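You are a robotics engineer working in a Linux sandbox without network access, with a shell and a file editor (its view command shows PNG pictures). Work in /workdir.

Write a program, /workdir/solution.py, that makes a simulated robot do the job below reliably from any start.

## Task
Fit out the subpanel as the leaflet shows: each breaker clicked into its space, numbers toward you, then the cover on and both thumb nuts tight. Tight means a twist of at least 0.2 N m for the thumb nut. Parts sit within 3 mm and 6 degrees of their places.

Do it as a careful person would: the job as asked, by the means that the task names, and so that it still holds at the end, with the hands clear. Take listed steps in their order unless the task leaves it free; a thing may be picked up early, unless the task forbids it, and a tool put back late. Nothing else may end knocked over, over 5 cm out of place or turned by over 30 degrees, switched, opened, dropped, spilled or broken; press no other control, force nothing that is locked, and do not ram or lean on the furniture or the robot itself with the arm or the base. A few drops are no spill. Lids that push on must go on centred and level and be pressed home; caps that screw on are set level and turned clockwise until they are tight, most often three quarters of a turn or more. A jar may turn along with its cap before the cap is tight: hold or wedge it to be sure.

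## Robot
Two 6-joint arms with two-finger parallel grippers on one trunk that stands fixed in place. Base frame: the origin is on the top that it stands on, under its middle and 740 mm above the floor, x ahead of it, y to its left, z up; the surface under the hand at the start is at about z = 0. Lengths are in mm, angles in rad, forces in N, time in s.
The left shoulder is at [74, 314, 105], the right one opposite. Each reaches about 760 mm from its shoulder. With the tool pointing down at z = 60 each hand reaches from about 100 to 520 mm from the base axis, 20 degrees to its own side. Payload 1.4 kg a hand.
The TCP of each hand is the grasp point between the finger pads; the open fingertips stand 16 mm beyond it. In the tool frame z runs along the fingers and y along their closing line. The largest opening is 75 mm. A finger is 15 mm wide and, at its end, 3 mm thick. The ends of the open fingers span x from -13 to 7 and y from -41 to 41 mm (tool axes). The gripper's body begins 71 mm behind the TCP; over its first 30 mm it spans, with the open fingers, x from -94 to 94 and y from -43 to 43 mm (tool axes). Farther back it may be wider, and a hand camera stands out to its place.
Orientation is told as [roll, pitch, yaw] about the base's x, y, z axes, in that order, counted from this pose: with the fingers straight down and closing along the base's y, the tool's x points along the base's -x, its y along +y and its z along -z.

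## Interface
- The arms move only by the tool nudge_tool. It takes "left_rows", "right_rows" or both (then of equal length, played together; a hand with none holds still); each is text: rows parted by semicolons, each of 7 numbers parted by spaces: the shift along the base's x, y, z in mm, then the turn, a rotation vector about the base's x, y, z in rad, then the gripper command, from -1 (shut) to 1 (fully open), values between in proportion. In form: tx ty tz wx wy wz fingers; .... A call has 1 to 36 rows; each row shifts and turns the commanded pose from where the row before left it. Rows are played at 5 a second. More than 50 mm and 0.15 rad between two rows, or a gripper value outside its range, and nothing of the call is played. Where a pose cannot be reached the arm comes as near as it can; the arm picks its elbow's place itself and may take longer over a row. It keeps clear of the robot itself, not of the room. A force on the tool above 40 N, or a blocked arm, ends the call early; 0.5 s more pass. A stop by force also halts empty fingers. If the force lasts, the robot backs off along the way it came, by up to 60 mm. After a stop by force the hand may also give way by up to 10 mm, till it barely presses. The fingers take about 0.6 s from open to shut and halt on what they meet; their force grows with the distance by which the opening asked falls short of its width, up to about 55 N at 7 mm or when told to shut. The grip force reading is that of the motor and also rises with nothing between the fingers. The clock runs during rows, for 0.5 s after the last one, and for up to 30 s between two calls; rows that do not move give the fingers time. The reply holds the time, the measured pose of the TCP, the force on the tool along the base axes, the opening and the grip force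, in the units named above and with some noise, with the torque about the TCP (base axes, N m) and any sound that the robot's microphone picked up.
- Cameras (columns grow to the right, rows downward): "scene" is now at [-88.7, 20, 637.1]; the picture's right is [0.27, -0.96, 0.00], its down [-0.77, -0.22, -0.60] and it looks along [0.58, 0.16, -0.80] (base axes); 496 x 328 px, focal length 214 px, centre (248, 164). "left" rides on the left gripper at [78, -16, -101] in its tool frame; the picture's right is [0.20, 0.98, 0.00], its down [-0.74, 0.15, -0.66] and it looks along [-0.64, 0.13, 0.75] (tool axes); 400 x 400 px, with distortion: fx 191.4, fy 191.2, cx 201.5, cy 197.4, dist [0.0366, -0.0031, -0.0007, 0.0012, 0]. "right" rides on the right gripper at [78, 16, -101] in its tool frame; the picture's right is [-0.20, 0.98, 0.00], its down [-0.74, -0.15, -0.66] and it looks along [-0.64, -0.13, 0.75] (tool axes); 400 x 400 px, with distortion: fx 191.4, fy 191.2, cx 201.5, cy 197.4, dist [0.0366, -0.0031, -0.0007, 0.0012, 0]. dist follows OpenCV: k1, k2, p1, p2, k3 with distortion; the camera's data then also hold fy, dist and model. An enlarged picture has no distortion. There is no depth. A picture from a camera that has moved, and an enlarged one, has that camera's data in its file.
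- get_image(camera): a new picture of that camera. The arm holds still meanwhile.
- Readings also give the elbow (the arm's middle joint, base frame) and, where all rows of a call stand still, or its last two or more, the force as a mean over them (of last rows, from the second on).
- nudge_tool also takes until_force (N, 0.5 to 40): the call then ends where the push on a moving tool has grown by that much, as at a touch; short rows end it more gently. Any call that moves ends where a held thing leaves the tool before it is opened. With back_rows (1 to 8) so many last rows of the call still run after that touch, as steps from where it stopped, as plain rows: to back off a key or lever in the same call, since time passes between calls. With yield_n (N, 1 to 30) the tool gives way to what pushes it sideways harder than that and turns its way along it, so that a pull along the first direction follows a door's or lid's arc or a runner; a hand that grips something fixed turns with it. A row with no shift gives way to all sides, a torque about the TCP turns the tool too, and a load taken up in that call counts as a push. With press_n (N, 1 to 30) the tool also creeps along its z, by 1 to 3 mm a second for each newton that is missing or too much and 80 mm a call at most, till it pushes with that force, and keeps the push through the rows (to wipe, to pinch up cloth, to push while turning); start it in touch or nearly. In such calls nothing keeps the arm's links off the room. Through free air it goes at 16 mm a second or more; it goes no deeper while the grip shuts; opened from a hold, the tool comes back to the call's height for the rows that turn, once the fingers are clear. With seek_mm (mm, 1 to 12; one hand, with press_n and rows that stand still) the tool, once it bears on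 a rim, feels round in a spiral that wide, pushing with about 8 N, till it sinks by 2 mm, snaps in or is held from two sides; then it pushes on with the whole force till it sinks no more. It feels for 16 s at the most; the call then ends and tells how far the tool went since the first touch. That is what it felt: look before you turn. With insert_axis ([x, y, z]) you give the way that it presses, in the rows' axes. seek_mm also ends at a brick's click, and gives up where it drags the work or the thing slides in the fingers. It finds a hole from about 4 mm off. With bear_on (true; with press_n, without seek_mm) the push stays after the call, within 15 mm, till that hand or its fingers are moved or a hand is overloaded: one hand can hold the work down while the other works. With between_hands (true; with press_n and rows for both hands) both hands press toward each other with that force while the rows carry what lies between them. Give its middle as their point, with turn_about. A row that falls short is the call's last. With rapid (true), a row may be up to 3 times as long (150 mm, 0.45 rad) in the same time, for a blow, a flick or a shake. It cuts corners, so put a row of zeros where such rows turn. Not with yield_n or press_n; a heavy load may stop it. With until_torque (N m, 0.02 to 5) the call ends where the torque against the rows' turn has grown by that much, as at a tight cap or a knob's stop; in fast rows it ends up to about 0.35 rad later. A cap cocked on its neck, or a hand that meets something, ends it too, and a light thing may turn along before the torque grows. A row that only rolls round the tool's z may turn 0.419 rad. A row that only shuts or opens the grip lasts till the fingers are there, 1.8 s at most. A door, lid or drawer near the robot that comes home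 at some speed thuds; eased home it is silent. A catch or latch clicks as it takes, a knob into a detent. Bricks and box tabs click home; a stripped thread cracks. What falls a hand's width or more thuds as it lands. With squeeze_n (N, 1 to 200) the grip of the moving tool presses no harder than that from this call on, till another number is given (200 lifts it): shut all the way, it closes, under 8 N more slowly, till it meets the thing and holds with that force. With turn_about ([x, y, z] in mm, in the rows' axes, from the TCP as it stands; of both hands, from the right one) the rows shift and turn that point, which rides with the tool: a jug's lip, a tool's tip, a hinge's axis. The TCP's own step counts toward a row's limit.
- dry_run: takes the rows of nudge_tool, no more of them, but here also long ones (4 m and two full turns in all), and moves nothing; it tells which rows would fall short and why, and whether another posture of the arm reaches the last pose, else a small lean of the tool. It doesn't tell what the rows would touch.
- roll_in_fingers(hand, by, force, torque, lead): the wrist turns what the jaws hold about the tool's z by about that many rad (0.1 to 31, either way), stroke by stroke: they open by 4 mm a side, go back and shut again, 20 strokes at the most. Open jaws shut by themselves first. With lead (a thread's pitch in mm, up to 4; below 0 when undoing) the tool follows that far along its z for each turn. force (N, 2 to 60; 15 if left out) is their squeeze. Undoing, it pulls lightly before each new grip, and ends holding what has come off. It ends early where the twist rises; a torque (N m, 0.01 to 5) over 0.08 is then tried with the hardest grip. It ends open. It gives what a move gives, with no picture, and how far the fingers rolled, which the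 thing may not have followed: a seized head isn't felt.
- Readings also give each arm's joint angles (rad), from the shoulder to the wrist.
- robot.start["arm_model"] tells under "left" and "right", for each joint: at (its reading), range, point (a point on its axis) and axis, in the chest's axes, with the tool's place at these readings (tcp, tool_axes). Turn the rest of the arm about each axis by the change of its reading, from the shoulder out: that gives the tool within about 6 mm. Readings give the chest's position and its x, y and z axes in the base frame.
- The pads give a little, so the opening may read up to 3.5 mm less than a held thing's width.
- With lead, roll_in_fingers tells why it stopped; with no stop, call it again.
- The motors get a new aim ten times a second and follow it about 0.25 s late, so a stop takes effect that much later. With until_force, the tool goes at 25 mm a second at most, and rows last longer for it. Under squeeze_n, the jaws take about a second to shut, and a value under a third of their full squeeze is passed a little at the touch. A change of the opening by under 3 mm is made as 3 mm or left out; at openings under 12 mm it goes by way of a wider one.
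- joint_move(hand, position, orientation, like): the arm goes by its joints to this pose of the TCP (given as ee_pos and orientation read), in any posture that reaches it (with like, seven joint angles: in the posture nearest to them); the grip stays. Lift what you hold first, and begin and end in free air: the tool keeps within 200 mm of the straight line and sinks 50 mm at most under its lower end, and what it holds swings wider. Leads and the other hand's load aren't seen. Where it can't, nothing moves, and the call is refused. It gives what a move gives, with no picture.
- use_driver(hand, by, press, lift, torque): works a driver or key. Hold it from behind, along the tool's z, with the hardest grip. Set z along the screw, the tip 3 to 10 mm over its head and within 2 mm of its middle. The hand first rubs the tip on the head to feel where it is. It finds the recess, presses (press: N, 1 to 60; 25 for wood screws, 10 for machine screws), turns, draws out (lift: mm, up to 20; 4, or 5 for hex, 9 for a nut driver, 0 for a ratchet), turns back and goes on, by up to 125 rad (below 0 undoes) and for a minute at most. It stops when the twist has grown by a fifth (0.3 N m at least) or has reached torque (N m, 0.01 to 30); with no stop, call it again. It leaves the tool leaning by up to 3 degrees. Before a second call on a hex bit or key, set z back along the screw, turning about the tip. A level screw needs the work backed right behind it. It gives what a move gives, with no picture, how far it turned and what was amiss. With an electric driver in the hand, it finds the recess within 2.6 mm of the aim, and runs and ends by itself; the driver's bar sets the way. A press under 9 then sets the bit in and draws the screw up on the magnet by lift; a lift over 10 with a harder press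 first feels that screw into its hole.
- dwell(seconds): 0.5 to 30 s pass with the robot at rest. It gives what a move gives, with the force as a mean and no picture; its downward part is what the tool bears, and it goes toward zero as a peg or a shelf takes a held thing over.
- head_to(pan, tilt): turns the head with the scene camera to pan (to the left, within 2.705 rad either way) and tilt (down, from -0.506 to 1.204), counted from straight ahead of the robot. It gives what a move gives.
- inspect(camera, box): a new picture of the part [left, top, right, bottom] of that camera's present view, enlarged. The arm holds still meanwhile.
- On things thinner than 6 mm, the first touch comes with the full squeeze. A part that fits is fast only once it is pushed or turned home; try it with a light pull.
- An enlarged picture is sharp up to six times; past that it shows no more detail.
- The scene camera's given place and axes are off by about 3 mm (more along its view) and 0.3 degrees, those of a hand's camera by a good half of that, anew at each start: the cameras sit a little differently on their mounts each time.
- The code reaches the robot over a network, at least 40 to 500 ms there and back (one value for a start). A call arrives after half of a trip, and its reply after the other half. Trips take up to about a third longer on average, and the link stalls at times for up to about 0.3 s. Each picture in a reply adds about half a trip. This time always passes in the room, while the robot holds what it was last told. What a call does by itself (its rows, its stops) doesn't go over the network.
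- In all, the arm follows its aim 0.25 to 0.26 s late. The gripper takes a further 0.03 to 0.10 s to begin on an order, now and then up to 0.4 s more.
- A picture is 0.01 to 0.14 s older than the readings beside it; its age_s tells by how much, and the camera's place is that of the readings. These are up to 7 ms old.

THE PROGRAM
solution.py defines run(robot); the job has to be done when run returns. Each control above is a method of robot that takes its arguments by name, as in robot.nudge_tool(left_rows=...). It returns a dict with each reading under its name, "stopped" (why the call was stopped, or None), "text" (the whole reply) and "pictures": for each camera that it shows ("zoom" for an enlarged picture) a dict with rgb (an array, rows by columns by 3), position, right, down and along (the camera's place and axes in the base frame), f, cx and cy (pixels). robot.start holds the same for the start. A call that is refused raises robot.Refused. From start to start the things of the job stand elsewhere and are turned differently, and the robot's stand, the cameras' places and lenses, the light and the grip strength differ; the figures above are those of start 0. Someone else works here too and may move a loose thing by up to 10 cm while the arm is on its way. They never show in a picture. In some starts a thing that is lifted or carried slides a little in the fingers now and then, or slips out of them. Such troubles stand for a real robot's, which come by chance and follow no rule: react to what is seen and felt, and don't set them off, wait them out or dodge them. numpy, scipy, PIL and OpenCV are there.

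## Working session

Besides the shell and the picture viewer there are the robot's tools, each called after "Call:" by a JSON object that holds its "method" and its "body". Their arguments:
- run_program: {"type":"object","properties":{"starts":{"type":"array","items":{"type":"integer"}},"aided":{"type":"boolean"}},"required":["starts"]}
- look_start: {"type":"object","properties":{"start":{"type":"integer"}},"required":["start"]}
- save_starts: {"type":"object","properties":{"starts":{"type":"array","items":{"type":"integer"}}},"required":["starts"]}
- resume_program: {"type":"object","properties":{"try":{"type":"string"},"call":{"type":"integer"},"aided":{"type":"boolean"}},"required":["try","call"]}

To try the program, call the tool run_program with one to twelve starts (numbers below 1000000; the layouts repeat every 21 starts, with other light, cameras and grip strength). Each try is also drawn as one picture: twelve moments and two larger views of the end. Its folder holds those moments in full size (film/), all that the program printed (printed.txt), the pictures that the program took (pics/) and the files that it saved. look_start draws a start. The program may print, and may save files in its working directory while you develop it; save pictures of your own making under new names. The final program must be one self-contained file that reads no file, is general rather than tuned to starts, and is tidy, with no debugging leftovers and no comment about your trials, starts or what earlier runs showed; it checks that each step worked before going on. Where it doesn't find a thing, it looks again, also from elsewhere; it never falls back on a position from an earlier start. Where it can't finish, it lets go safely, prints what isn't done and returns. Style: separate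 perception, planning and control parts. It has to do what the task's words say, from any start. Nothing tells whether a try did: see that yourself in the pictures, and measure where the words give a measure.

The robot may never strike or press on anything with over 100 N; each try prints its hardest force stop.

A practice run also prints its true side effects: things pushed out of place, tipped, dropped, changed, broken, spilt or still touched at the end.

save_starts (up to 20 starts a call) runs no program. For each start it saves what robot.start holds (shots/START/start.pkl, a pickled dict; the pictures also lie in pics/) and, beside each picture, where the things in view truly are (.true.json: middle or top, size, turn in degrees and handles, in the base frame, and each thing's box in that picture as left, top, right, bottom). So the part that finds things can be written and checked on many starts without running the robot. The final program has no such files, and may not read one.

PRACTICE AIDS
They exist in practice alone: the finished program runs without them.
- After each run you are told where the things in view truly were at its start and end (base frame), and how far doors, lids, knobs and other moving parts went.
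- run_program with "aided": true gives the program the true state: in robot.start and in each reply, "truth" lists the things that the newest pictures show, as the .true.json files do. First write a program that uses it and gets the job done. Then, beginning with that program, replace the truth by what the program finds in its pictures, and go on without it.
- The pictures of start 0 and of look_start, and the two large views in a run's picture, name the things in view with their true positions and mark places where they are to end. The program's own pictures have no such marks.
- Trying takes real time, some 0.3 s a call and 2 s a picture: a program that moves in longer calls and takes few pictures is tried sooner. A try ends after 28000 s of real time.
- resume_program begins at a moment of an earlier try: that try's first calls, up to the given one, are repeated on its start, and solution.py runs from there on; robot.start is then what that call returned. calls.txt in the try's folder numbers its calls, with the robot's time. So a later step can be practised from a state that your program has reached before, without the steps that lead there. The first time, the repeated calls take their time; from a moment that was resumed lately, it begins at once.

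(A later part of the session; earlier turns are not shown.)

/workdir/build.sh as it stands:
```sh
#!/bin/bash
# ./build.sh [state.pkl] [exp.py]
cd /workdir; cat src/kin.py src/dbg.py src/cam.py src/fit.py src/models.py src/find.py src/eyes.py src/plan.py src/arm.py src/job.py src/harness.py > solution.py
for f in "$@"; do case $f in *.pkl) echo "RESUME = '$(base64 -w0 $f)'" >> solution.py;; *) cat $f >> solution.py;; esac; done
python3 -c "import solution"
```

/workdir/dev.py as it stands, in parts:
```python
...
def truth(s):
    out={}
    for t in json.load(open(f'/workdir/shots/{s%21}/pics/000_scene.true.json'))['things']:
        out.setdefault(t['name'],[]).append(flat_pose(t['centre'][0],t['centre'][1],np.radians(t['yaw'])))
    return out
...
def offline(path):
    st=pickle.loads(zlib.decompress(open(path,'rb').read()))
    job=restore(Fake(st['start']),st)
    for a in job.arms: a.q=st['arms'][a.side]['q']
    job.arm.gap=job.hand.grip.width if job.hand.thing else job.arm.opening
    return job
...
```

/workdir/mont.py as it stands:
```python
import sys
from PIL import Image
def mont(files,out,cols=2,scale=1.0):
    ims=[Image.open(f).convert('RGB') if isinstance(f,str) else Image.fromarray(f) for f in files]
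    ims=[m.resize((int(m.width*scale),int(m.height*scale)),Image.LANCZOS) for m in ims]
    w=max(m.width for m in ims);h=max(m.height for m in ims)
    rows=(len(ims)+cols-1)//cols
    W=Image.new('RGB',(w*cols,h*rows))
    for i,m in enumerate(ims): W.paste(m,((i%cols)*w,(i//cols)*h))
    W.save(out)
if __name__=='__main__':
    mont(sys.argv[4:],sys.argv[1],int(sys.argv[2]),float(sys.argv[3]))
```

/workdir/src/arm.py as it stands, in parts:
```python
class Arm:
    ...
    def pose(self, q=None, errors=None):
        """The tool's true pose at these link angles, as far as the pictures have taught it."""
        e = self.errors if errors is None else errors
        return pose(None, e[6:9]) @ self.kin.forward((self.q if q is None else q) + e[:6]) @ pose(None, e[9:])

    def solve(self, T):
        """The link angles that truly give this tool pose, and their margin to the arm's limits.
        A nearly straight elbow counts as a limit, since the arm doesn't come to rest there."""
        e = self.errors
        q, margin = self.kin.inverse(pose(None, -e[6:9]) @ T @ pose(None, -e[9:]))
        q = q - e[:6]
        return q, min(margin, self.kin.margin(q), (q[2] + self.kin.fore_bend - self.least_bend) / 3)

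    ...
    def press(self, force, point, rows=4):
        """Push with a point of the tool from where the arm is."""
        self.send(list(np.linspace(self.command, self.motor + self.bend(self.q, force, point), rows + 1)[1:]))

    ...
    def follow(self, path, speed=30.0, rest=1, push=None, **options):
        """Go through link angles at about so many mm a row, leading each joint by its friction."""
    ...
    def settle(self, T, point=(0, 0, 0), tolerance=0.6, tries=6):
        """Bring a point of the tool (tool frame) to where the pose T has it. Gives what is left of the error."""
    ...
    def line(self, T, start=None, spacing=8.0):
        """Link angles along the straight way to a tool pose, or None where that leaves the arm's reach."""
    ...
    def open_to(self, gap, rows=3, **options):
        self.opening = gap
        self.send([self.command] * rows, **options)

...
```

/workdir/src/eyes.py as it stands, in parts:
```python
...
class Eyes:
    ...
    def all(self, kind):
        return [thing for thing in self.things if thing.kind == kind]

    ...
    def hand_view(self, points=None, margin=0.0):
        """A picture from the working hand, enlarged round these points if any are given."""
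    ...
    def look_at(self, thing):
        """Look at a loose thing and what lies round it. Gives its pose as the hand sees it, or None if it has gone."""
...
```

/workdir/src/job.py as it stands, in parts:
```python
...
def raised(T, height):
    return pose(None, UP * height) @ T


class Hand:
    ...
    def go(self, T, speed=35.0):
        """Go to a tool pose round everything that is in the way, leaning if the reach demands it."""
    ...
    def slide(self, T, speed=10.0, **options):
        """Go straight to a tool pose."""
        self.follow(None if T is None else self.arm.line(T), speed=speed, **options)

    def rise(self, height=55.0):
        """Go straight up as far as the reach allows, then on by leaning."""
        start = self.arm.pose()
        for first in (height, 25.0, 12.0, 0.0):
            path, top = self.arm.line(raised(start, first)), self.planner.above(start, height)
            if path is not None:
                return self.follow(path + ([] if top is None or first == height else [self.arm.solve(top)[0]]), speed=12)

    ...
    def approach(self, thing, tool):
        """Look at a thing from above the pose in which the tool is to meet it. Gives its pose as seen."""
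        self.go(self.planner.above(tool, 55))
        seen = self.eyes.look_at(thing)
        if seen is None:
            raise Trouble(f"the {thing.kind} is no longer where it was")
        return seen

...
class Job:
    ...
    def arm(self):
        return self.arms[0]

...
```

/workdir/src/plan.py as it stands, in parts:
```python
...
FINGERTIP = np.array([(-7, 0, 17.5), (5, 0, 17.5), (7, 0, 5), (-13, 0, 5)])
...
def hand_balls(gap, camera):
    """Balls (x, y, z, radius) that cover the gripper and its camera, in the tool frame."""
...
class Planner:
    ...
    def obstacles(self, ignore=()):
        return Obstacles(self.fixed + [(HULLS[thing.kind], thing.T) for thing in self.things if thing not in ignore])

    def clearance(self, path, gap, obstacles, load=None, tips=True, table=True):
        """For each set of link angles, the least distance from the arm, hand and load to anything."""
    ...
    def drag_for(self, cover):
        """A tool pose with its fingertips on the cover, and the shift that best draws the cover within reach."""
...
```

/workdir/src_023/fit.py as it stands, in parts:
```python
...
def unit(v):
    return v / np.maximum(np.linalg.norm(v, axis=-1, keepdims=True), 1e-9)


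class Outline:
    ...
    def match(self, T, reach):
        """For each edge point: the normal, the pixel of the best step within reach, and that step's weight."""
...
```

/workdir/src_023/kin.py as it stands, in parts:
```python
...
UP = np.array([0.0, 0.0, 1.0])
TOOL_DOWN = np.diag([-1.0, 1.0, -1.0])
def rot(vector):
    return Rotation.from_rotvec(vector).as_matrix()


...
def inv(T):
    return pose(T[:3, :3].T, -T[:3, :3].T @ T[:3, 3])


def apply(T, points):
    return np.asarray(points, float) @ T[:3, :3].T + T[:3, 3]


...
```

```bash
cd /workdir
for d in runs/0{14,19,21,23,28}_start*; do echo "== $d"; grep -nE "left the tool|thud|slid|slipped|Trouble" $d/printed.txt | grep -v "out of reach\|in sight" | cut -c1-150 | head -8;  python3 - $d <<'E'
import sys,re
for i,l in enumerate(open(sys.argv[1]+'/printed.txt')):
    m=re.match(r'in hand (\S+) (\d+) \[(.*)\]',l)
    if m:
        v=[float(x) for x in m.group(3).split()]
        if float(m.group(1))>.4 and (max(abs(x) for x in v[:3])>4.5 or max(abs(x) for x in v[3:])>4.5): print('   ',i+1,l.strip())
E
done
```

```text
== runs/014_start0
162:   REPLY {'stopped': 'stopped in row 9 (left hand): the held thing left the tool; the commanded pose is now the measured one', 'stopped in row 9 (
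163:Trouble with the yellow breaker in space 7: it slipped out of the fingers.
== runs/014_start10
116:Trouble with the red breaker in space 3: the red breaker doesn't go into its space.
177:Trouble with the red breaker in space 3: the red breaker doesn't go into its space.
247:Trouble with the red breaker in space 3: the red breaker doesn't go into its space.
438:   REPLY {'stopped': 'stopped in row 10 (left hand): the held thing left the tool; the commanded pose is now the measured one', 'stopped in row 10
439:Trouble with the yellow breaker in space 7: it slipped out of the fingers.
== runs/014_start14
== runs/014_start2
236:Trouble with the cover: the panel isn't where it was.
247:Trouble with the cover: the panel isn't where it was.
258:Trouble with the cover: the panel isn't where it was.
269:Trouble with the cover: the panel isn't where it was.
280:Trouble with the cover: the panel isn't where it was.
291:Trouble with the cover: the panel isn't where it was.
== runs/019_start0
111:Trouble with the red breaker in space 3: the red breaker doesn't click into its space.
193:Trouble with the red breaker in space 3: the red breaker doesn't click into its space.
219:   REPLY {'stopped': 'stopped in row 6 (left hand): the held thing left the tool; the commanded pose is now the measured one'}
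220:Trouble with the red breaker in space 3: it slipped out of the fingers.
227:   REPLY {'stopped': 'stopped in row 7 (left hand): the held thing left the tool; the commanded pose is now the measured one'}
228:Trouble with the red breaker in space 3: it slipped out of the fingers.
234:Trouble with the red breaker in space 3: the red is no longer where it was.
    112 in hand 0.87 316 [ 0.2 -0.5 -0.1  0.4  4.6 -0.1]
== runs/019_start14
22:Trouble with the green breaker in space 1: the green is no longer where it was.
113:Trouble with the white breaker in space 5: the white is no longer where it was.
209:Trouble with the red breaker in space 6: the red breaker doesn't click into its space.
234:Trouble with the yellow breaker in space 7: the arm was stopped.
258:    raise Trouble("the arm was stopped")
259:<run_path>.Trouble: the arm was stopped
277:    raise Trouble("the arm was stopped")
278:<run_path>.Trouble: the arm was stopped
== runs/021_start14
29:Trouble with the green breaker in space 1: the grip missed.
34:Trouble with the green breaker in space 1: the green is no longer where it was.
147:   REPLY {'stopped': 'stopped in row 6 (right hand): the held thing left the tool; the commanded pose is now the measured one', 'heard': 'pop'}
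148:Trouble with the red breaker in space 6: it slipped out of the fingers.
153:Trouble with the red breaker in space 6: the red is no longer where it was.
158:Trouble with the red breaker in space 6: the red is no longer where it was.
163:Trouble with the red breaker in space 6: the red is no longer where it was.
168:Trouble with the red breaker in space 6: the red is no longer where it was.
    107 in hand 0.82 132 [ 0.3  0.  -5.1  0.3  1.1  0.3]
== runs/021_start2
310:   REPLY {'stopped': 'stopped in row 21 (left hand): the held thing left the tool; the commanded pose is now the measured one'}
312:   REPLY {'stopped': 'stopped in row 12 (left hand): the held thing left the tool; the commanded pose is now the measured one'}
316:   REPLY {'stopped': 'stopped in row 13 (left hand): the held thing left the tool; the commanded pose is now the measured one'}
318:   REPLY {'stopped': 'stopped in row 15 (left hand): the held thing left the tool; the commanded pose is now the measured one'}
322:Trouble with the first thumb nut: the nut doesn't come tight.
325:   REPLY {'stopped': 'stopped in row 14 (left hand): the held thing left the tool; the commanded pose is now the measured one'}
327:   REPLY {'stopped': 'stopped in row 14 (left hand): the held thing left the tool; the commanded pose is now the measured one'}
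329:   REPLY {'stopped': 'stopped in row 12 (left hand): the held thing left the tool; the commanded pose is now the measured one'}
== runs/023_start1
68:Trouble with the blue breaker in space 4: the arm was stopped.
72:Trouble with the blue breaker in space 4: the arm was stopped.
76:Trouble with the blue breaker in space 4: the arm was stopped.
80:Trouble with the blue breaker in space 4: the arm was stopped.
84:Trouble with the blue breaker in space 4: the arm was stopped.
88:Trouble with the blue breaker in space 4: the arm was stopped.
== runs/023_start12
25:Trouble with the green breaker in space 1: the arm was stopped.
32:Trouble with the green breaker in space 1: the fingers came down on something.
39:Trouble with the green breaker in space 1: the fingers came down on something.
46:Trouble with the green breaker in space 1: the fingers came down on something.
53:Trouble with the green breaker in space 1: the fingers came down on something.
60:Trouble with the green breaker in space 1: the fingers came down on something.
== runs/023_start14
133:Trouble with the yellow breaker in space 7: the arm was stopped.
138:Trouble with the yellow breaker in space 7: the arm was stopped.
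146:Trouble with the yellow breaker in space 7: the arm was stopped.
150:Trouble with the yellow breaker in space 7: the arm was stopped.
154:Trouble with the yellow breaker in space 7: the arm was stopped.
158:Trouble with the yellow breaker in space 7: the arm was stopped.
== runs/023_start17
226:Trouble with the first thumb nut: the nut has jammed above its seat.
231:Trouble with the first thumb nut: the nut has jammed above its seat.
236:Trouble with the first thumb nut: the nut has jammed above its seat.
241:Trouble with the first thumb nut: the nut has jammed above its seat.
246:Trouble with the first thumb nut: the nut has jammed above its seat.
251:Trouble with the first thumb nut: the nut has jammed above its seat.
    154 in hand 0.93 62 [ 2.7 -0.9  0.7 -5.1 -0.5 -1.8]
== runs/023_start5
280:   REPLY {'stopped': 'stopped in row 23 (left hand): the held thing left the tool'}
    162 in hand 0.81 200 [-0.3  0.   4.7  0.   1.2  1.6]
    192 in hand 0.84 402 [ 8.7  1.5 -6.  -0.1 -0.2 -0.1]
== runs/023_start7
117:Trouble with the white breaker in space 5: the white is no longer where it was.
159:Trouble with the red breaker in space 6: the fingers came down on something.
164:Trouble with the red breaker in space 6: the red is no longer where it was.
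285:Trouble with the cover: the fingers came down on something.
289:Trouble with the cover: the cover is no longer where it was.
    128 in hand 0.78 427 [10.  -2.4 -7.6  0.1 -0.8 -1.2]
    197 in hand 0.98 162 [ 0.7 -2.5  0.3 -0.3  0.3 11.7]
== runs/028_start1
76:Trouble with the red breaker in space 3: it has slid in the fingers.
108:Trouble with the blue breaker in space 4: the arm was stopped.
338:   REPLY {'stopped': 'stopped in row 6 (left hand): the held thing left the tool'}
    63 in hand 0.79 338 [-2.1  1.  -5.3  0.3  2.5 -0.2]
    208 in hand 0.99 160 [-3.2  1.2  5.5  0.1  1.1  0.4]
== runs/028_start11
107:   REPLY {'stopped': 'stopped in row 12 (left hand): the held thing left the tool', 'heard': 'thud'}
108:Trouble with the white breaker in space 5: it slipped out of the fingers.
    106 in hand 0.81 122 [ -2.2  -0.2 -10.9  -0.3   2.9   0.6]
== runs/028_start12
29:Trouble with the green breaker in space 1: the fingers came down on something.
75:   REPLY {'stopped': 'stopped in row 7 (left hand): the held thing left the tool'}
76:Trouble with the red breaker in space 3: it slipped out of the fingers.
163:Trouble with the white breaker in space 5: it has slid in the fingers.
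174:   REPLY {'stopped': 'stopped in row 9 (left hand): the held thing left the tool', 'heard': 'thud'}
175:Trouble with the white breaker in space 5: it slipped out of the fingers.
181:Trouble with the white breaker in space 5: the white is no longer where it was.
    153 in hand 0.83 135 [  1.7   0.3 -10.    0.2  -0.5   0.1]
== runs/028_start13
85:Trouble with the blue breaker in space 4: no way for the arm.
136:Trouble with the red breaker in space 6: the fingers came down on something.
== runs/028_start14
76:   REPLY {'stopped': 'stopped in row 7 (right hand): the held thing left the tool'}
77:Trouble with the blue breaker in space 4: it slipped out of the fingers.
167:Trouble with the yellow breaker in space 7: the arm was stopped.
172:Trouble with the yellow breaker in space 7: the arm was stopped.
179:Trouble with the yellow breaker in space 7: the arm was stopped.
188:Trouble with the yellow breaker in space 7: the arm was stopped.
196:Trouble with the yellow breaker in space 7: the arm was stopped.
203:Trouble with the yellow breaker in space 7: the arm was stopped.
    86 in hand 0.68 361 [ 7.4  0.3 -4.7  0.7 -6.1 -0.6]
== runs/028_start15
203:   REPLY {'stopped': 'stopped in row 5 (left hand): the held thing left the tool'}
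204:Trouble with the blue breaker in space 8: it slipped out of the fingers.
213:Trouble with the blue breaker in space 8: the fingers came down on something.
== runs/028_start17
242:Trouble with the second thumb nut: the nut is no longer where it was.
== runs/028_start18
186:   REPLY {'stopped': 'stopped in row 15 (left hand): the held thing left the tool'}
187:Trouble with the yellow breaker in space 7: it slipped out of the fingers.
== runs/028_start3
81:Trouble with the blue breaker in space 4: the arm was stopped.
218:Trouble with the blue breaker in space 8: the fingers came down on something.
258:Trouble with the cover: the cover didn't follow the fingers.
266:Trouble with the cover: the cover didn't follow the fingers.
274:Trouble with the cover: the cover didn't follow the fingers.
282:Trouble with the cover: the cover didn't follow the fingers.
290:Trouble with the cover: the cover didn't follow the fingers.
298:Trouble with the cover: the cover didn't follow the fingers.
== runs/028_start6
    142 in hand 0.81 125 [-1.8 12.9  2.9  1.3  0.9 -1.8]
    143 in hand 0.9 152 [-2.9 -0.4 -0.1 -0.1 -0.5  5. ]
    172 in hand 0.63 355 [-5.5 -2.6  3.  -0.2  0.5  1.7]
== runs/028_start8
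146:Trouble with the red breaker in space 6: the fingers came down on something.
214:Trouble with the blue breaker in space 8: the fingers came down on something.
320:   REPLY {'stopped': 'stopped in row 23 (left hand): the held thing left the tool'}
== runs/028_start9
182:Trouble with the yellow breaker in space 7: the fingers came down on something.
265:Trouble with the cover: the cover didn't follow the fingers.
274:Trouble with the cover: the cover didn't follow the fingers.
282:Trouble with the cover: the cover didn't follow the fingers.
291:Trouble with the cover: the cover didn't follow the fingers.
299:Trouble with the cover: the cover didn't follow the fingers.
308:Trouble with the cover: the cover didn't follow the fingers.
316:Trouble with the cover: the cover didn't follow the fingers.
```

```bash
cd /workdir; p(){ echo "=========== $1 $2"; sed -n "$2p" runs/$1/printed.txt | cut -c1-140; }; p 028_start12 66,86; p 028_start14 66,90; p 028_start15 192,222; p 028_start1 56,80
```

```text
=========== 028_start12 66,86
  press 15 -0.5 [ 0.7 -0.8 45.3] [-0.5 -0.7 11.1]
   REPLY {'heard': 'snap'}
  press 21 -0.5 [ 1.1 -1.  43.1] [-2.1 -0.7 18.1]
=== the red breaker in space 3  t=139
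move red A0.2 None 
look red 0.77 387 True [-9.3  6.5  1.6  0.4 -0.8  1. ]
   turned 0.56
move red A0.2 None 
grasp red [-0.1  0.  -0.6] [-0.1  0.7  4.4]
   REPLY {'stopped': 'stopped in row 7 (left hand): the held thing left the tool'}
Trouble with the red breaker in space 3: it slipped out of the fingers.
=== the red breaker in space 3  t=160
move red A0.2 None 
look red 0.83 340 True [-3.8  0.3 -1.2 -0.2  0.7 -1.1]
   turned 0.63
move red A0.2 None 
grasp red [ 0.2 -0.2 -1.4] [ 1.6 -0.5  4.4]
lifted 43.5 [-1.6 -1.8 -4.1] lag [ -5.2 -19.1 -24.1  15.7  -6.6  -7.2]
in hand 0.78 331 [ 0.4 -1.3  0.9 -0.  -0.1 -0. ]
  off [-0.6  1.3  0.4] [ 0.  -0.3  0.2]
panel 0.83 370 [-0.8 -1.   0.1 -0.1  0.1  0.4]
=========== 028_start14 66,90
  press 21 -0.5 [-4.6 -1.  42.3] [-0.2 -1.  17.7]
=== the blue breaker in space 4  t=150
move blue A-0.1 None 
look blue 0.81 402 True [-2.6 -3.7 -0.6 -0.2 -0.8 -0. ]
   turned 0.65
move blue A-0.1 None 
grasp blue [-0.  -0.  -1.3] [ 0.5 -0.1  2.4]
lifted 43.4 [ 0.2  0.3 -4. ] lag [ -1.3 -28.7  -7.8   5.1   5.8 -11.2]
in hand 0.83 355 [ 1.7 -0.4 -0.3 -0.2 -0.3 -0.2]
  off [-1.   0.   1.6] [-0.4  0.  -0.2]
   REPLY {'stopped': 'stopped in row 7 (right hand): the held thing left the tool'}
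Trouble with the blue breaker in space 4: it slipped out of the fingers.
=== the blue breaker in space 4  t=180
move blue A0.6 [136.  86.   0.] 
look blue 0.84 298 True [-5.2 -0.4  3.8 -0.2  0.9 -1.4]
   turned 0.64
move blue A0.6 [136.  86.   0.] 
grasp blue [ 0.3  0.5 -1.2] [2.2 8.  1.7]
lifted 43.6 [-4.9 -8.8 -3.8] lag [ -2.8  28.8 -32.7  20.8  -6.2  -7.1]
in hand 0.66 336 [ 0.  -0.2  2.   0.  -0.1  0.1]
in hand 0.68 361 [ 7.4  0.3 -4.7  0.7 -6.1 -0.6]
move blue A0.2 None 
look blue 0.91 411 True [-0.4  0.8  2.  -0.2  1.   0.7]
   turned 0.69
move blue A0.2 None 
=========== 028_start15 192,222
  press 15 -0.5 [-1.9 -1.5 43. ] [-0.7 -0.7 12.2]
   REPLY {'heard': 'snap'}
  press 21 -0.5 [-1.2 -1.9 41.6] [-0.7 -0.7 18.5]
=== the blue breaker in space 8  t=441
move blue A0.8 [304. 590.   0.] 
look blue 0.87 320 True [-0.3  0.3 -0.3 -0.1  1.6 -0.5]
   turned 0.69
move blue A0.8 [304. 590.   0.] 
grasp blue [-0.4 -0.2 -0.6] [1.5 0.9 1.5]
lifted 43.5 [-6.2 -2.8 -3.5] lag [  5.3  19.5 -42.3  22.3   5.1  -5.8]
in hand 0.7 290 [ 0.6  0.3  2.1 -0.1 -1.1 -0.3]
   REPLY {'stopped': 'stopped in row 5 (left hand): the held thing left the tool'}
Trouble with the blue breaker in space 8: it slipped out of the fingers.
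=== the blue breaker in space 8  t=472
found blue [544. 615.] -146 [-1.  0.  0.]
move blue A-1.4 [360. 590.  12.] !
look blue 0.78 406 True [-0.9 -0.7  2.1 -0.6  0.6 -0.3]
   turned 0.65
move blue A-1.4 [360. 590.  12.] !
grasp blue [-2.9 -1.6 -6.1] [3.9 3.  0.8]
grasp blue [-1.9 -1.2 -4.4] [6.8 4.1 2.1]
Trouble with the blue breaker in space 8: the fingers came down on something.
=== the blue breaker in space 8  t=495
Trouble with the blue breaker in space 8: the blue is out of reach.
=== the blue breaker in space 8  t=497
move blue A-1.4 [360. 590.  12.] !
look blue 0.8 425 True [-1.4 -0.5 -5.3  0.6  0.8 -0.2]
   turned 0.64
move blue A-1.4 [360. 590.  12.] !
grasp blue [ 1.4  0.3 -5. ] [7.5 3.5 4.2]
grasp blue [ 1.9  1.1 -3.4] [-7.8 -3.9  1.8]
=========== 028_start1 56,80
=== the red breaker in space 3  t=106
move red A0.1 None 
look red 0.77 397 True [ 0.2 -3.3  0.8  0.2 -0.9 -0.9]
   turned 0.62
move red A0.1 None 
grasp red [ 0.5 -1.  -0.2] [-1.4 -0.5  3.2]
lifted 43.3 [-0.6  0.2 -3.7] lag [ -1.2 -28.7 -14.6   9.4  -8.1   8.9]
in hand 0.79 338 [-2.1  1.  -5.3  0.3  2.5 -0.2]
  off [-0.7 -0.9  5.2] [-0.1  2.6 -0.1]
panel 0.89 369 [-0.   1.5 -0.9  0.2 -0.1  0.5]
in hand 0.75 109 [-0.1 -0.1 -0.1 -0.3  0.1  0.2]
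panel 0.81 608 [ 1.1  0.4 -1.6 -0.  -0.2 -0.2]
in hand 0.7 202 [-1.8  1.  -2.5  0.9  3.  -0.5]
panel 0.79 590 [-0.3 -0.8 -0.4  0.2 -0.   0. ]
in hand 0.72 183 [-0.4 -0.5 -1.  -0.3 -0.1  0.1]
  aligned [ 1.2  0.6 -2.5 -0.4 -0.4 -0.2]
panel 0.81 619 [-0.2 -0.7 -0.1  0.  -0.1  0. ]
in hand 0.75 185 [-0.3 -0.4 -0.6 -0.3 -0.1  0.1]
  aligned [-0.1 -0.5 -0.6 -0.4 -0.1  0. ]
  off [-1.4 -0.9  9.5] [-0.1  5.6 -0.2]
Trouble with the red breaker in space 3: it has slid in the fingers.
in hand 0.76 364 [-0.   0.  -0.3  0.  -0.1  0.1]
=== the red breaker in space 3  t=163
move red A0.2 None 
look red 0.82 406 True [-0.1 -1.7 -1.  -0.7  0.6  0.2]
```

View /workdir/runs/028_start18/film.png

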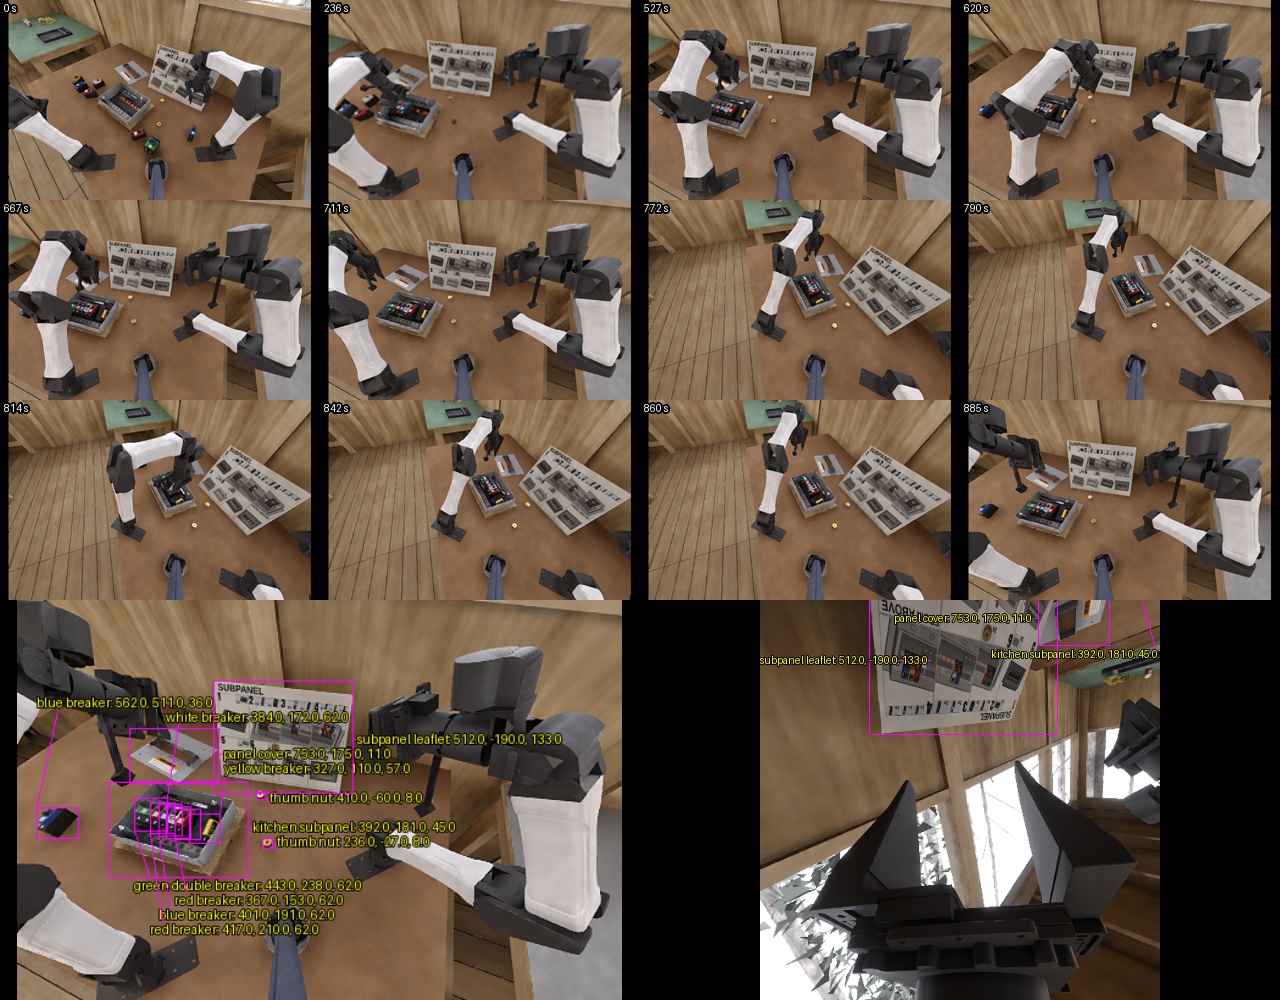

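```bash
cd /workdir; for d in runs/0{14,19,21,23,28}_start*; do grep -q "^drag" $d/printed.txt && { echo "== $d"; grep -A2 "^drag" $d/printed.txt | grep -v "^--" | paste - - - | head -3 | cut -c1-220; }; done; ls runs/028_start3/pics | grep png | sort -n | tail -42 | head -12 | tr '\n' ' '
```

```text
== runs/014_start0
drag [  0.  -63.    3.5] [-181.9  105.     0. ] 0.8	   REPLY {'stopped': 'stopped in row 4 (left hand): the arm was blocked (hand on something outside); the commanded pose is now the measured one', 'stops so far': 1, 'st
== runs/014_start2
drag [  0.  -63.    3.5] [-148.5  148.5    0. ] 0.7000000000000002	  dragged 222.73617167353157 [ 4.3 -1.7  7.3]	look cover 0.76 535 True [ -7.1 -17.2   4.4  -0.    1.   -0.1]
== runs/021_start2
drag [  0.  -63.    3.5] [-148.5  148.5    0. ] 0.7000000000000001	  dragged 221.61489389394367 [ 5.1 -0.7  8.8]	look cover 0.8 541 True [ -3.5 -20.6   4.8   0.1   0.9   2.3]
== runs/023_start5
drag [ -0.  -63.    3.5] [-148.5  148.5    0. ] 0.49999999999999967	  dragged 222.64855032943905 [5.4 0.5 8.6]	look cover 0.92 298 True [  7.6  -8.6   2.1  -0.5   0.4 -18.2]
== runs/023_start7
drag [  0.  -63.    3.5] [-148.5  148.5    0. ] 0.7999999999999998	  dragged 222.95832091706242 [ 5.6 -0.4  8.2]	look cover 0.83 568 True [ -9.8 -17.6   2.1   0.    0.3   7.8]
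== runs/028_start1
drag [ -0.  -63.    3.5] [-148.5  148.5    0. ] 0.7999999999999998	  dragged 220.7665166902039 [ 4.8 -2.9  8.1]	look cover 0.85 573 True [-10.6 -13.3   3.3   0.2   0.9   8.6]
== runs/028_start13
drag [ -0.  -63.    3.5] [-181.9  105.     0. ] 0.7999999999999997	  dragged 221.99101433769172 [ 4.3 -1.4  7.6]	look cover 0.75 461 True [  8.7 -17.   -0.3  -0.3   0.4 -10.5]
== runs/028_start15
drag [  0.  -63.    3.5] [-120.2  120.2    0. ] 0.7000000000000001	  dragged 184.86730441526862 [4.9 0.2 9.7]	look cover 0.78 525 True [ -6.6 -11.7   4.6  -0.1   1.    0.6]
== runs/028_start3
drag [ -0.  -63.    3.5] [-181.9  105.     0. ] 0.9000000000000002	  dragged 207.33908565021042 [ 8.5 -3.9  5.3]	look cover 0.08 541 False [  3.2  12.3   0.1  -0.    0.1 -17.6]
drag [ -0.  -63.    3.5] [-181.9  105.     0. ] 0.9000000000000002	  dragged 206.9168875056733 [ 8.7 -3.6  5.1]	look cover 0.08 538 False [  3.3  14.8   0.5   0.    0.1 -18.5]
drag [  0.  -63.    3.5] [-181.9  105.     0. ] 0.9	  dragged 209.51262183513677 [ 7.6 -3.3  6. ]	look cover 0.08 599 False [-13.8  14.9   2.    0.1   0.1 -19.4]
== runs/028_start6
drag [ 55.  -63.    3.5] [-148.5  148.5    0. ] 0.7999999999999998	  dragged 197.91419992467738 [ 8.2 -4.9  4.6]	look cover 0.73 402 True [-18.4  67.1   4.1  -0.1   0.7  -1.1]
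drag [ 55.  -63.    3.5] [-105.   181.9    0. ] 0.39999999999999936	  dragged 221.28842210776534 [ 5.1 -0.6  8.8]	look cover 0.92 382 True [ 15.9  -4.3   1.9  -0.5   0.5 -15.2]
== runs/028_start8
drag [ 55.  -63.    3.5] [-105.   181.9    0. ] 0.7999999999999998	  dragged 220.20427641802667 [ 5.  -0.3  7.1]	look cover 0.75 453 True [ 19.9  -3.    2.9  -0.6   0.6 -12.1]
drag [105.  -63.    3.5] [-202.8   54.4    0. ] 0.3000000000000009	  dragged 219.16968470231782 [5.4 0.3 8.9]	look cover 0.85 367 True [ 34.4  15.    1.3  -0.7   0.2 -13.2]
== runs/028_start9
drag [  0.  -63.    3.5] [-181.9  105.     0. ] 0.9	  dragged 201.82268684263127 [ 7.8 -2.8  6.7]	look cover 0.08 580 False [-10.8   2.5   0.4   0.    0.1 -15. ]
drag [  0.  -63.    3.5] [-181.9  105.     0. ] 0.8999999999999999	  dragged 202.86794317700534 [ 7.6 -3.4  7.2]	look cover 0.08 580 False [-10.2   7.4   0.5   0.    0.2 -16. ]
drag [ -0.  -63.    3.5] [-181.9  105.     0. ] 0.9	  dragged 201.82125865409458 [ 7.6 -3.5  7.1]	look cover 0.08 602 False [-17.8   8.4   0.8  -0.    0.1 -15.7]
373_zoom.png 374_left.png 376_left.png 388_zoom.png 389_left.png 398_zoom.png 400_zoom.png 410_zoom.png 411_left.png 418_zoom.png 420_left.png 423_zoom.png 
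```

```bash
cd /workdir; cat > t11.py <<'E'
from dev import *
for s in (3,9,6,1,13,8,15):
    job=offline(glob.glob(f'runs/028_start{s}/state_step8_*.pkl')[0])
    c=job.eyes.all('cover')[0]; t=truth(s)['panel cover'][0]; 
    job.arm.least_bend=0.3
    T,shift=job.planner.drag_for(c)
    b=hand_balls(0,job.arm.camera[:3,3]); P=apply(T,b[:,:3]); low=P[:,2]-b[:,3]
    i=np.argsort(low)[:6]
    print(s,'tool x,y,z up',T[2,:3].round(2).tolist(),'q',job.arm.solve(T)[0].round(2).tolist(),shift, [(b[k,:3].tolist(),round(low[k])) for k in i if b[k,2]<-15][:2], np.linalg.norm(T[:2,3]-job.arm.kin.base[:2]))
E
python3 t11.py
```

```text
3 tool x,y,z up [-0.55, 0.56, -0.62] q [-0.03, 1.06, 0.91, 0.24, 1.59, -0.84] [-181.9  105.     0. ] [] 673.5069189185581
9 tool x,y,z up [-0.55, 0.56, -0.62] q [-0.13, 1.08, 0.87, 0.23, 1.64, -0.76] [-181.9  105.     0. ] [] 675.2359408755447
6 tool x,y,z up [-0.55, 0.56, -0.62] q [0.0, 1.03, 0.96, 0.2, 1.61, -0.72] [-148.5  148.5    0. ] [] 676.8354346980897
1 tool x,y,z up [-0.55, 0.56, -0.62] q [0.1, 1.01, 1.01, 0.15, 1.62, -0.78] [-148.5  148.5    0. ] [] 673.6373742463377
13 tool x,y,z up [-0.72, 0.0, -0.7] q [-0.13, 1.05, 0.82, 0.45, 1.57, 0.01] [-181.9  105.     0. ] [] 643.1256901934537
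8 tool x,y,z up [-0.5, 0.51, -0.7] q [-0.05, 1.07, 0.84, 0.43, 1.63, -0.76] [-148.5  148.5    0. ] [] 644.0934968584988
15 tool x,y,z up [-0.45, 0.46, -0.76] q [-0.21, 1.05, 0.8, 0.55, 1.64, -0.87] [-120.2  120.2    0. ] [] 639.2169179147633
```

```bash
cd /workdir; cat > t11.py <<'E'
from dev import *
for s in (3,):
    job=offline(glob.glob(f'runs/028_start{s}/state_step8_*.pkl')[0])
    c=job.eyes.all('cover')[0]; P=job.planner; a=job.arm
    point=apply(c.T,[0,-63,3.5]); out=point-a.kin.base
    for lean in (0.6,0.7,0.8,0.9,1.0):
        row=[]
        for roll in (0,0.8,-0.8,1.2,-1.2,1.5,-1.5,1.9,-1.9):
            R = rot(UP * np.arctan2(out[1], out[0])) @ rot([0, -lean, 0]) @ TOOL_DOWN @ rot(UP * roll)
            T=pose(R, point - R @ FINGERTIP[(FINGERTIP @ R[2]).argmin()])
            q,m=a.solve(T); b=hand_balls(0,a.camera[:3,3]); b=b[b[:,2]<-50]
            row.append('%5.2f/%3d/%3d'%(max(m,-1),P.clearance(q,0,P.obstacles(),tips=False)[0],(apply(T,b[:,:3])[:,2]-b[:,3]).min()))
        print(lean,*row)
E
python3 t11.py
```

```text
0.6 -1.00/ 16/ 46 -1.00/ 16/ 53 -1.00/ 16/ 54 -0.92/ 17/ 50 -0.85/ 18/ 50 -0.51/ 13/ 48 -0.43/ 19/ 48 -0.10/ 13/ 34 -0.04/ 17/ 34
0.7 -0.94/ 20/ 32 -0.57/ 18/ 40 -0.52/ 19/ 49 -0.13/ 12/ 45 -0.10/ 20/ 45  0.02/ 11/ 42  0.03/ 19/ 42  0.10/  5/ 26  0.11/ 14/ 26
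0.8 -0.12/ 14/ 18  0.01/ 13/ 26  0.02/ 20/ 43  0.08/ 12/ 39  0.09/ 17/ 39  0.13/  8/ 36  0.14/ 16/ 36  0.12/  4/ 18  0.18/ 10/ 18
0.9  0.09/  3/  3  0.12/ 13/ 13  0.13/ 17/ 30  0.16/ 13/ 30  0.17/ 14/ 32  0.19/  4/ 29  0.20/ 12/ 29  0.12/  5/ 10  0.20/  6/ 10
1.0  0.17/-11/-11  0.19/ -1/ -1  0.20/ 13/ 17  0.22/ 10/ 18  0.22/ 10/ 25  0.24/  3/ 20  0.25/  8/ 20  0.11/ -1/  1  0.20/  1/  1
```

```bash
cd /workdir; cat > exp.py <<'E'
def EXPERIMENT(job):
    hand, arm = job.hand, job.arm
    cover = job.eyes.all("cover")[0]
    plan = job.planner.drag_for(cover)
    arm.open_to(0, 1)
    hand.approach(cover, plan[0])
    tool, shift = job.planner.drag_for(cover)
    tip = FINGERTIP[(FINGERTIP @ tool[2, :3]).argmin()]
    def show(name, pic=True):
        T = arm.pose()
        print(name, apply(inv(cover.T) @ T, tip), T[2, :3] * 100, arm.force, (arm.command - arm.motor) * 1000, arm.reply["time_s"])
        if pic: job.eyes.hand_view()
    print(shift, tool[2,:3]*100)
    hand.go(raised(tool, 14)); show("go", False)
    arm.settle(raised(tool, 10), tip, tolerance=2.5, tries=2); show("settled")
    hand.slide(raised(tool, -3), speed=5); show("down", False)
    start, way = arm.pose(), unit(shift)
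    arm.press(-6 * UP, tip); show("pressed")
    path = arm.line(pose(None, shift) @ start, start)
    for k in range(4):
        hand.follow(path[2*k:2*k+2], speed=9, push=(4 * way - 9 * UP, tip)); show("drag%d" % k)
    hand.follow([arm.q], rest=0)
    hand.rise(70)
    job.eyes.look_at(cover)
E
ls runs/028_start3/*step8*; ./build.sh runs/028_start3/state_step8_*.pkl exp.py
```

```text
runs/028_start3/state_step8_394.pkl
```

Call:
{"method": "resume_program", "body": {"try": "028_start3", "call": 394}}

```text
start 3: the program ran to its end; ended at 670 s after 23 calls; force stops 0; side effects: none; picture: runs/029_start3/film.png
truly, at the start (base frame, mm): kitchen subpanel middle [387.0, 176.0, 45.0], turned -134.0 degrees; panel cover middle [768.0, 300.0, 11.0], turned -147.0 degrees; green double breaker middle [139.0, -22.0, 36.0], turned -102.0 degrees; red breaker middle [460.0, 398.0, 36.0], turned -115.0 degrees; blue breaker middle [118.0, -188.0, 36.0], turned -166.0 degrees; white breaker middle [544.0, 341.0, 36.0], turned -114.0 degrees; red breaker middle [162.0, 100.0, 36.0], turned -138.0 degrees; yellow breaker middle [697.0, 540.0, 36.0], turned -130.0 degrees; blue breaker middle [556.0, 422.0, 36.0], turned -129.0 degrees; thumb nut middle [435.0, -98.0, 8.0], turned -147.0 degrees; thumb nut middle [334.0, -69.0, 8.0], turned -133.0 degrees; subpanel leaflet middle [587.0, -182.0, 133.0], turned -134.0 degrees
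truly, at the end (base frame, mm): kitchen subpanel middle [387.0, 176.0, 45.0], turned -134.0 degrees; panel cover middle [768.0, 300.0, 11.0], turned -147.0 degrees; green double breaker middle [440.0, 231.0, 62.0], turned -135.0 degrees; red breaker middle [360.0, 149.0, 62.0], turned -134.0 degrees; blue breaker middle [396.0, 185.0, 62.0], turned -135.0 degrees; white breaker middle [378.0, 167.0, 62.0], turned -134.0 degrees; red breaker middle [414.0, 204.0, 62.0], turned -135.0 degrees; yellow breaker middle [342.0, 131.0, 62.0], turned -134.0 degrees; blue breaker middle [325.0, 113.0, 62.0], turned -134.0 degrees; thumb nut middle [435.0, -98.0, 8.0], turned -147.0 degrees; thumb nut middle [334.0, -69.0, 8.0], turned -133.0 degrees
look cover 0.77 550 True [ 4.1  0.4  2.1  0.3  0.6 -0.2]
   turned 0.69
[-181.9  105.     0. ] [-54.6  56.2 -62.2]
go [  1.9 -64.3   9.1] [-53.5  55.4 -63.8] [10.   1.2 -0.2] [  8.  -32.7  21.6 -25.9  10.3  -8.1] 647.6
settled [  1.4 -64.    9.3] [-53.8  55.4 -63.5] [ 5.1  0.1 -1.4] [  6.8 -26.5  11.9 -21.   10.   -8.5] 650.2
down [ -2.9 -61.8   6.3] [-54.9  57.  -61.1] [2.5 0.9 1.9] [  6.1  17.8  27.5 -17.3   7.2  -4.5] 653.3
pressed [ -1.7 -62.5   3.4] [-54.6  56.6 -61.7] [-3.7 -0.1  4.9] [  1.5  47.4  30.2 104.7 -12.5  15.8] 654.9
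drag0 [  5.2 -94.3   1.3] [-51.4  56.7 -64.4] [ 5.1 -1.1  9. ] [ -9.2  57.4  68.1 163.2 -16.   18. ] 657.7
drag1 [  12.6 -102.7   -1.6] [-51.5  57.2 -63.8] [ 6.9 -1.2  8. ] [-16.3  47.3  66.6 181.6 -13.7  23.4] 659.6
drag2 [  16.9 -107.4   -1.1] [-54.4  56.9 -61.7] [ 9.6 -0.4  5.8] [-18.7  36.2  68.6 217.8  14.9  17.2] 661.3
drag3 [  26.6 -118.    -1. ] [-54.2  56.7 -62.1] [ 9.6 -1.7  5.2] [-24.8  36.4  69.  210.3  23.8  20.8] 663.0
look cover 0.84 610 True [-1.  -1.1  5.3  0.2  1.   0.2]
   turned 0.77
```

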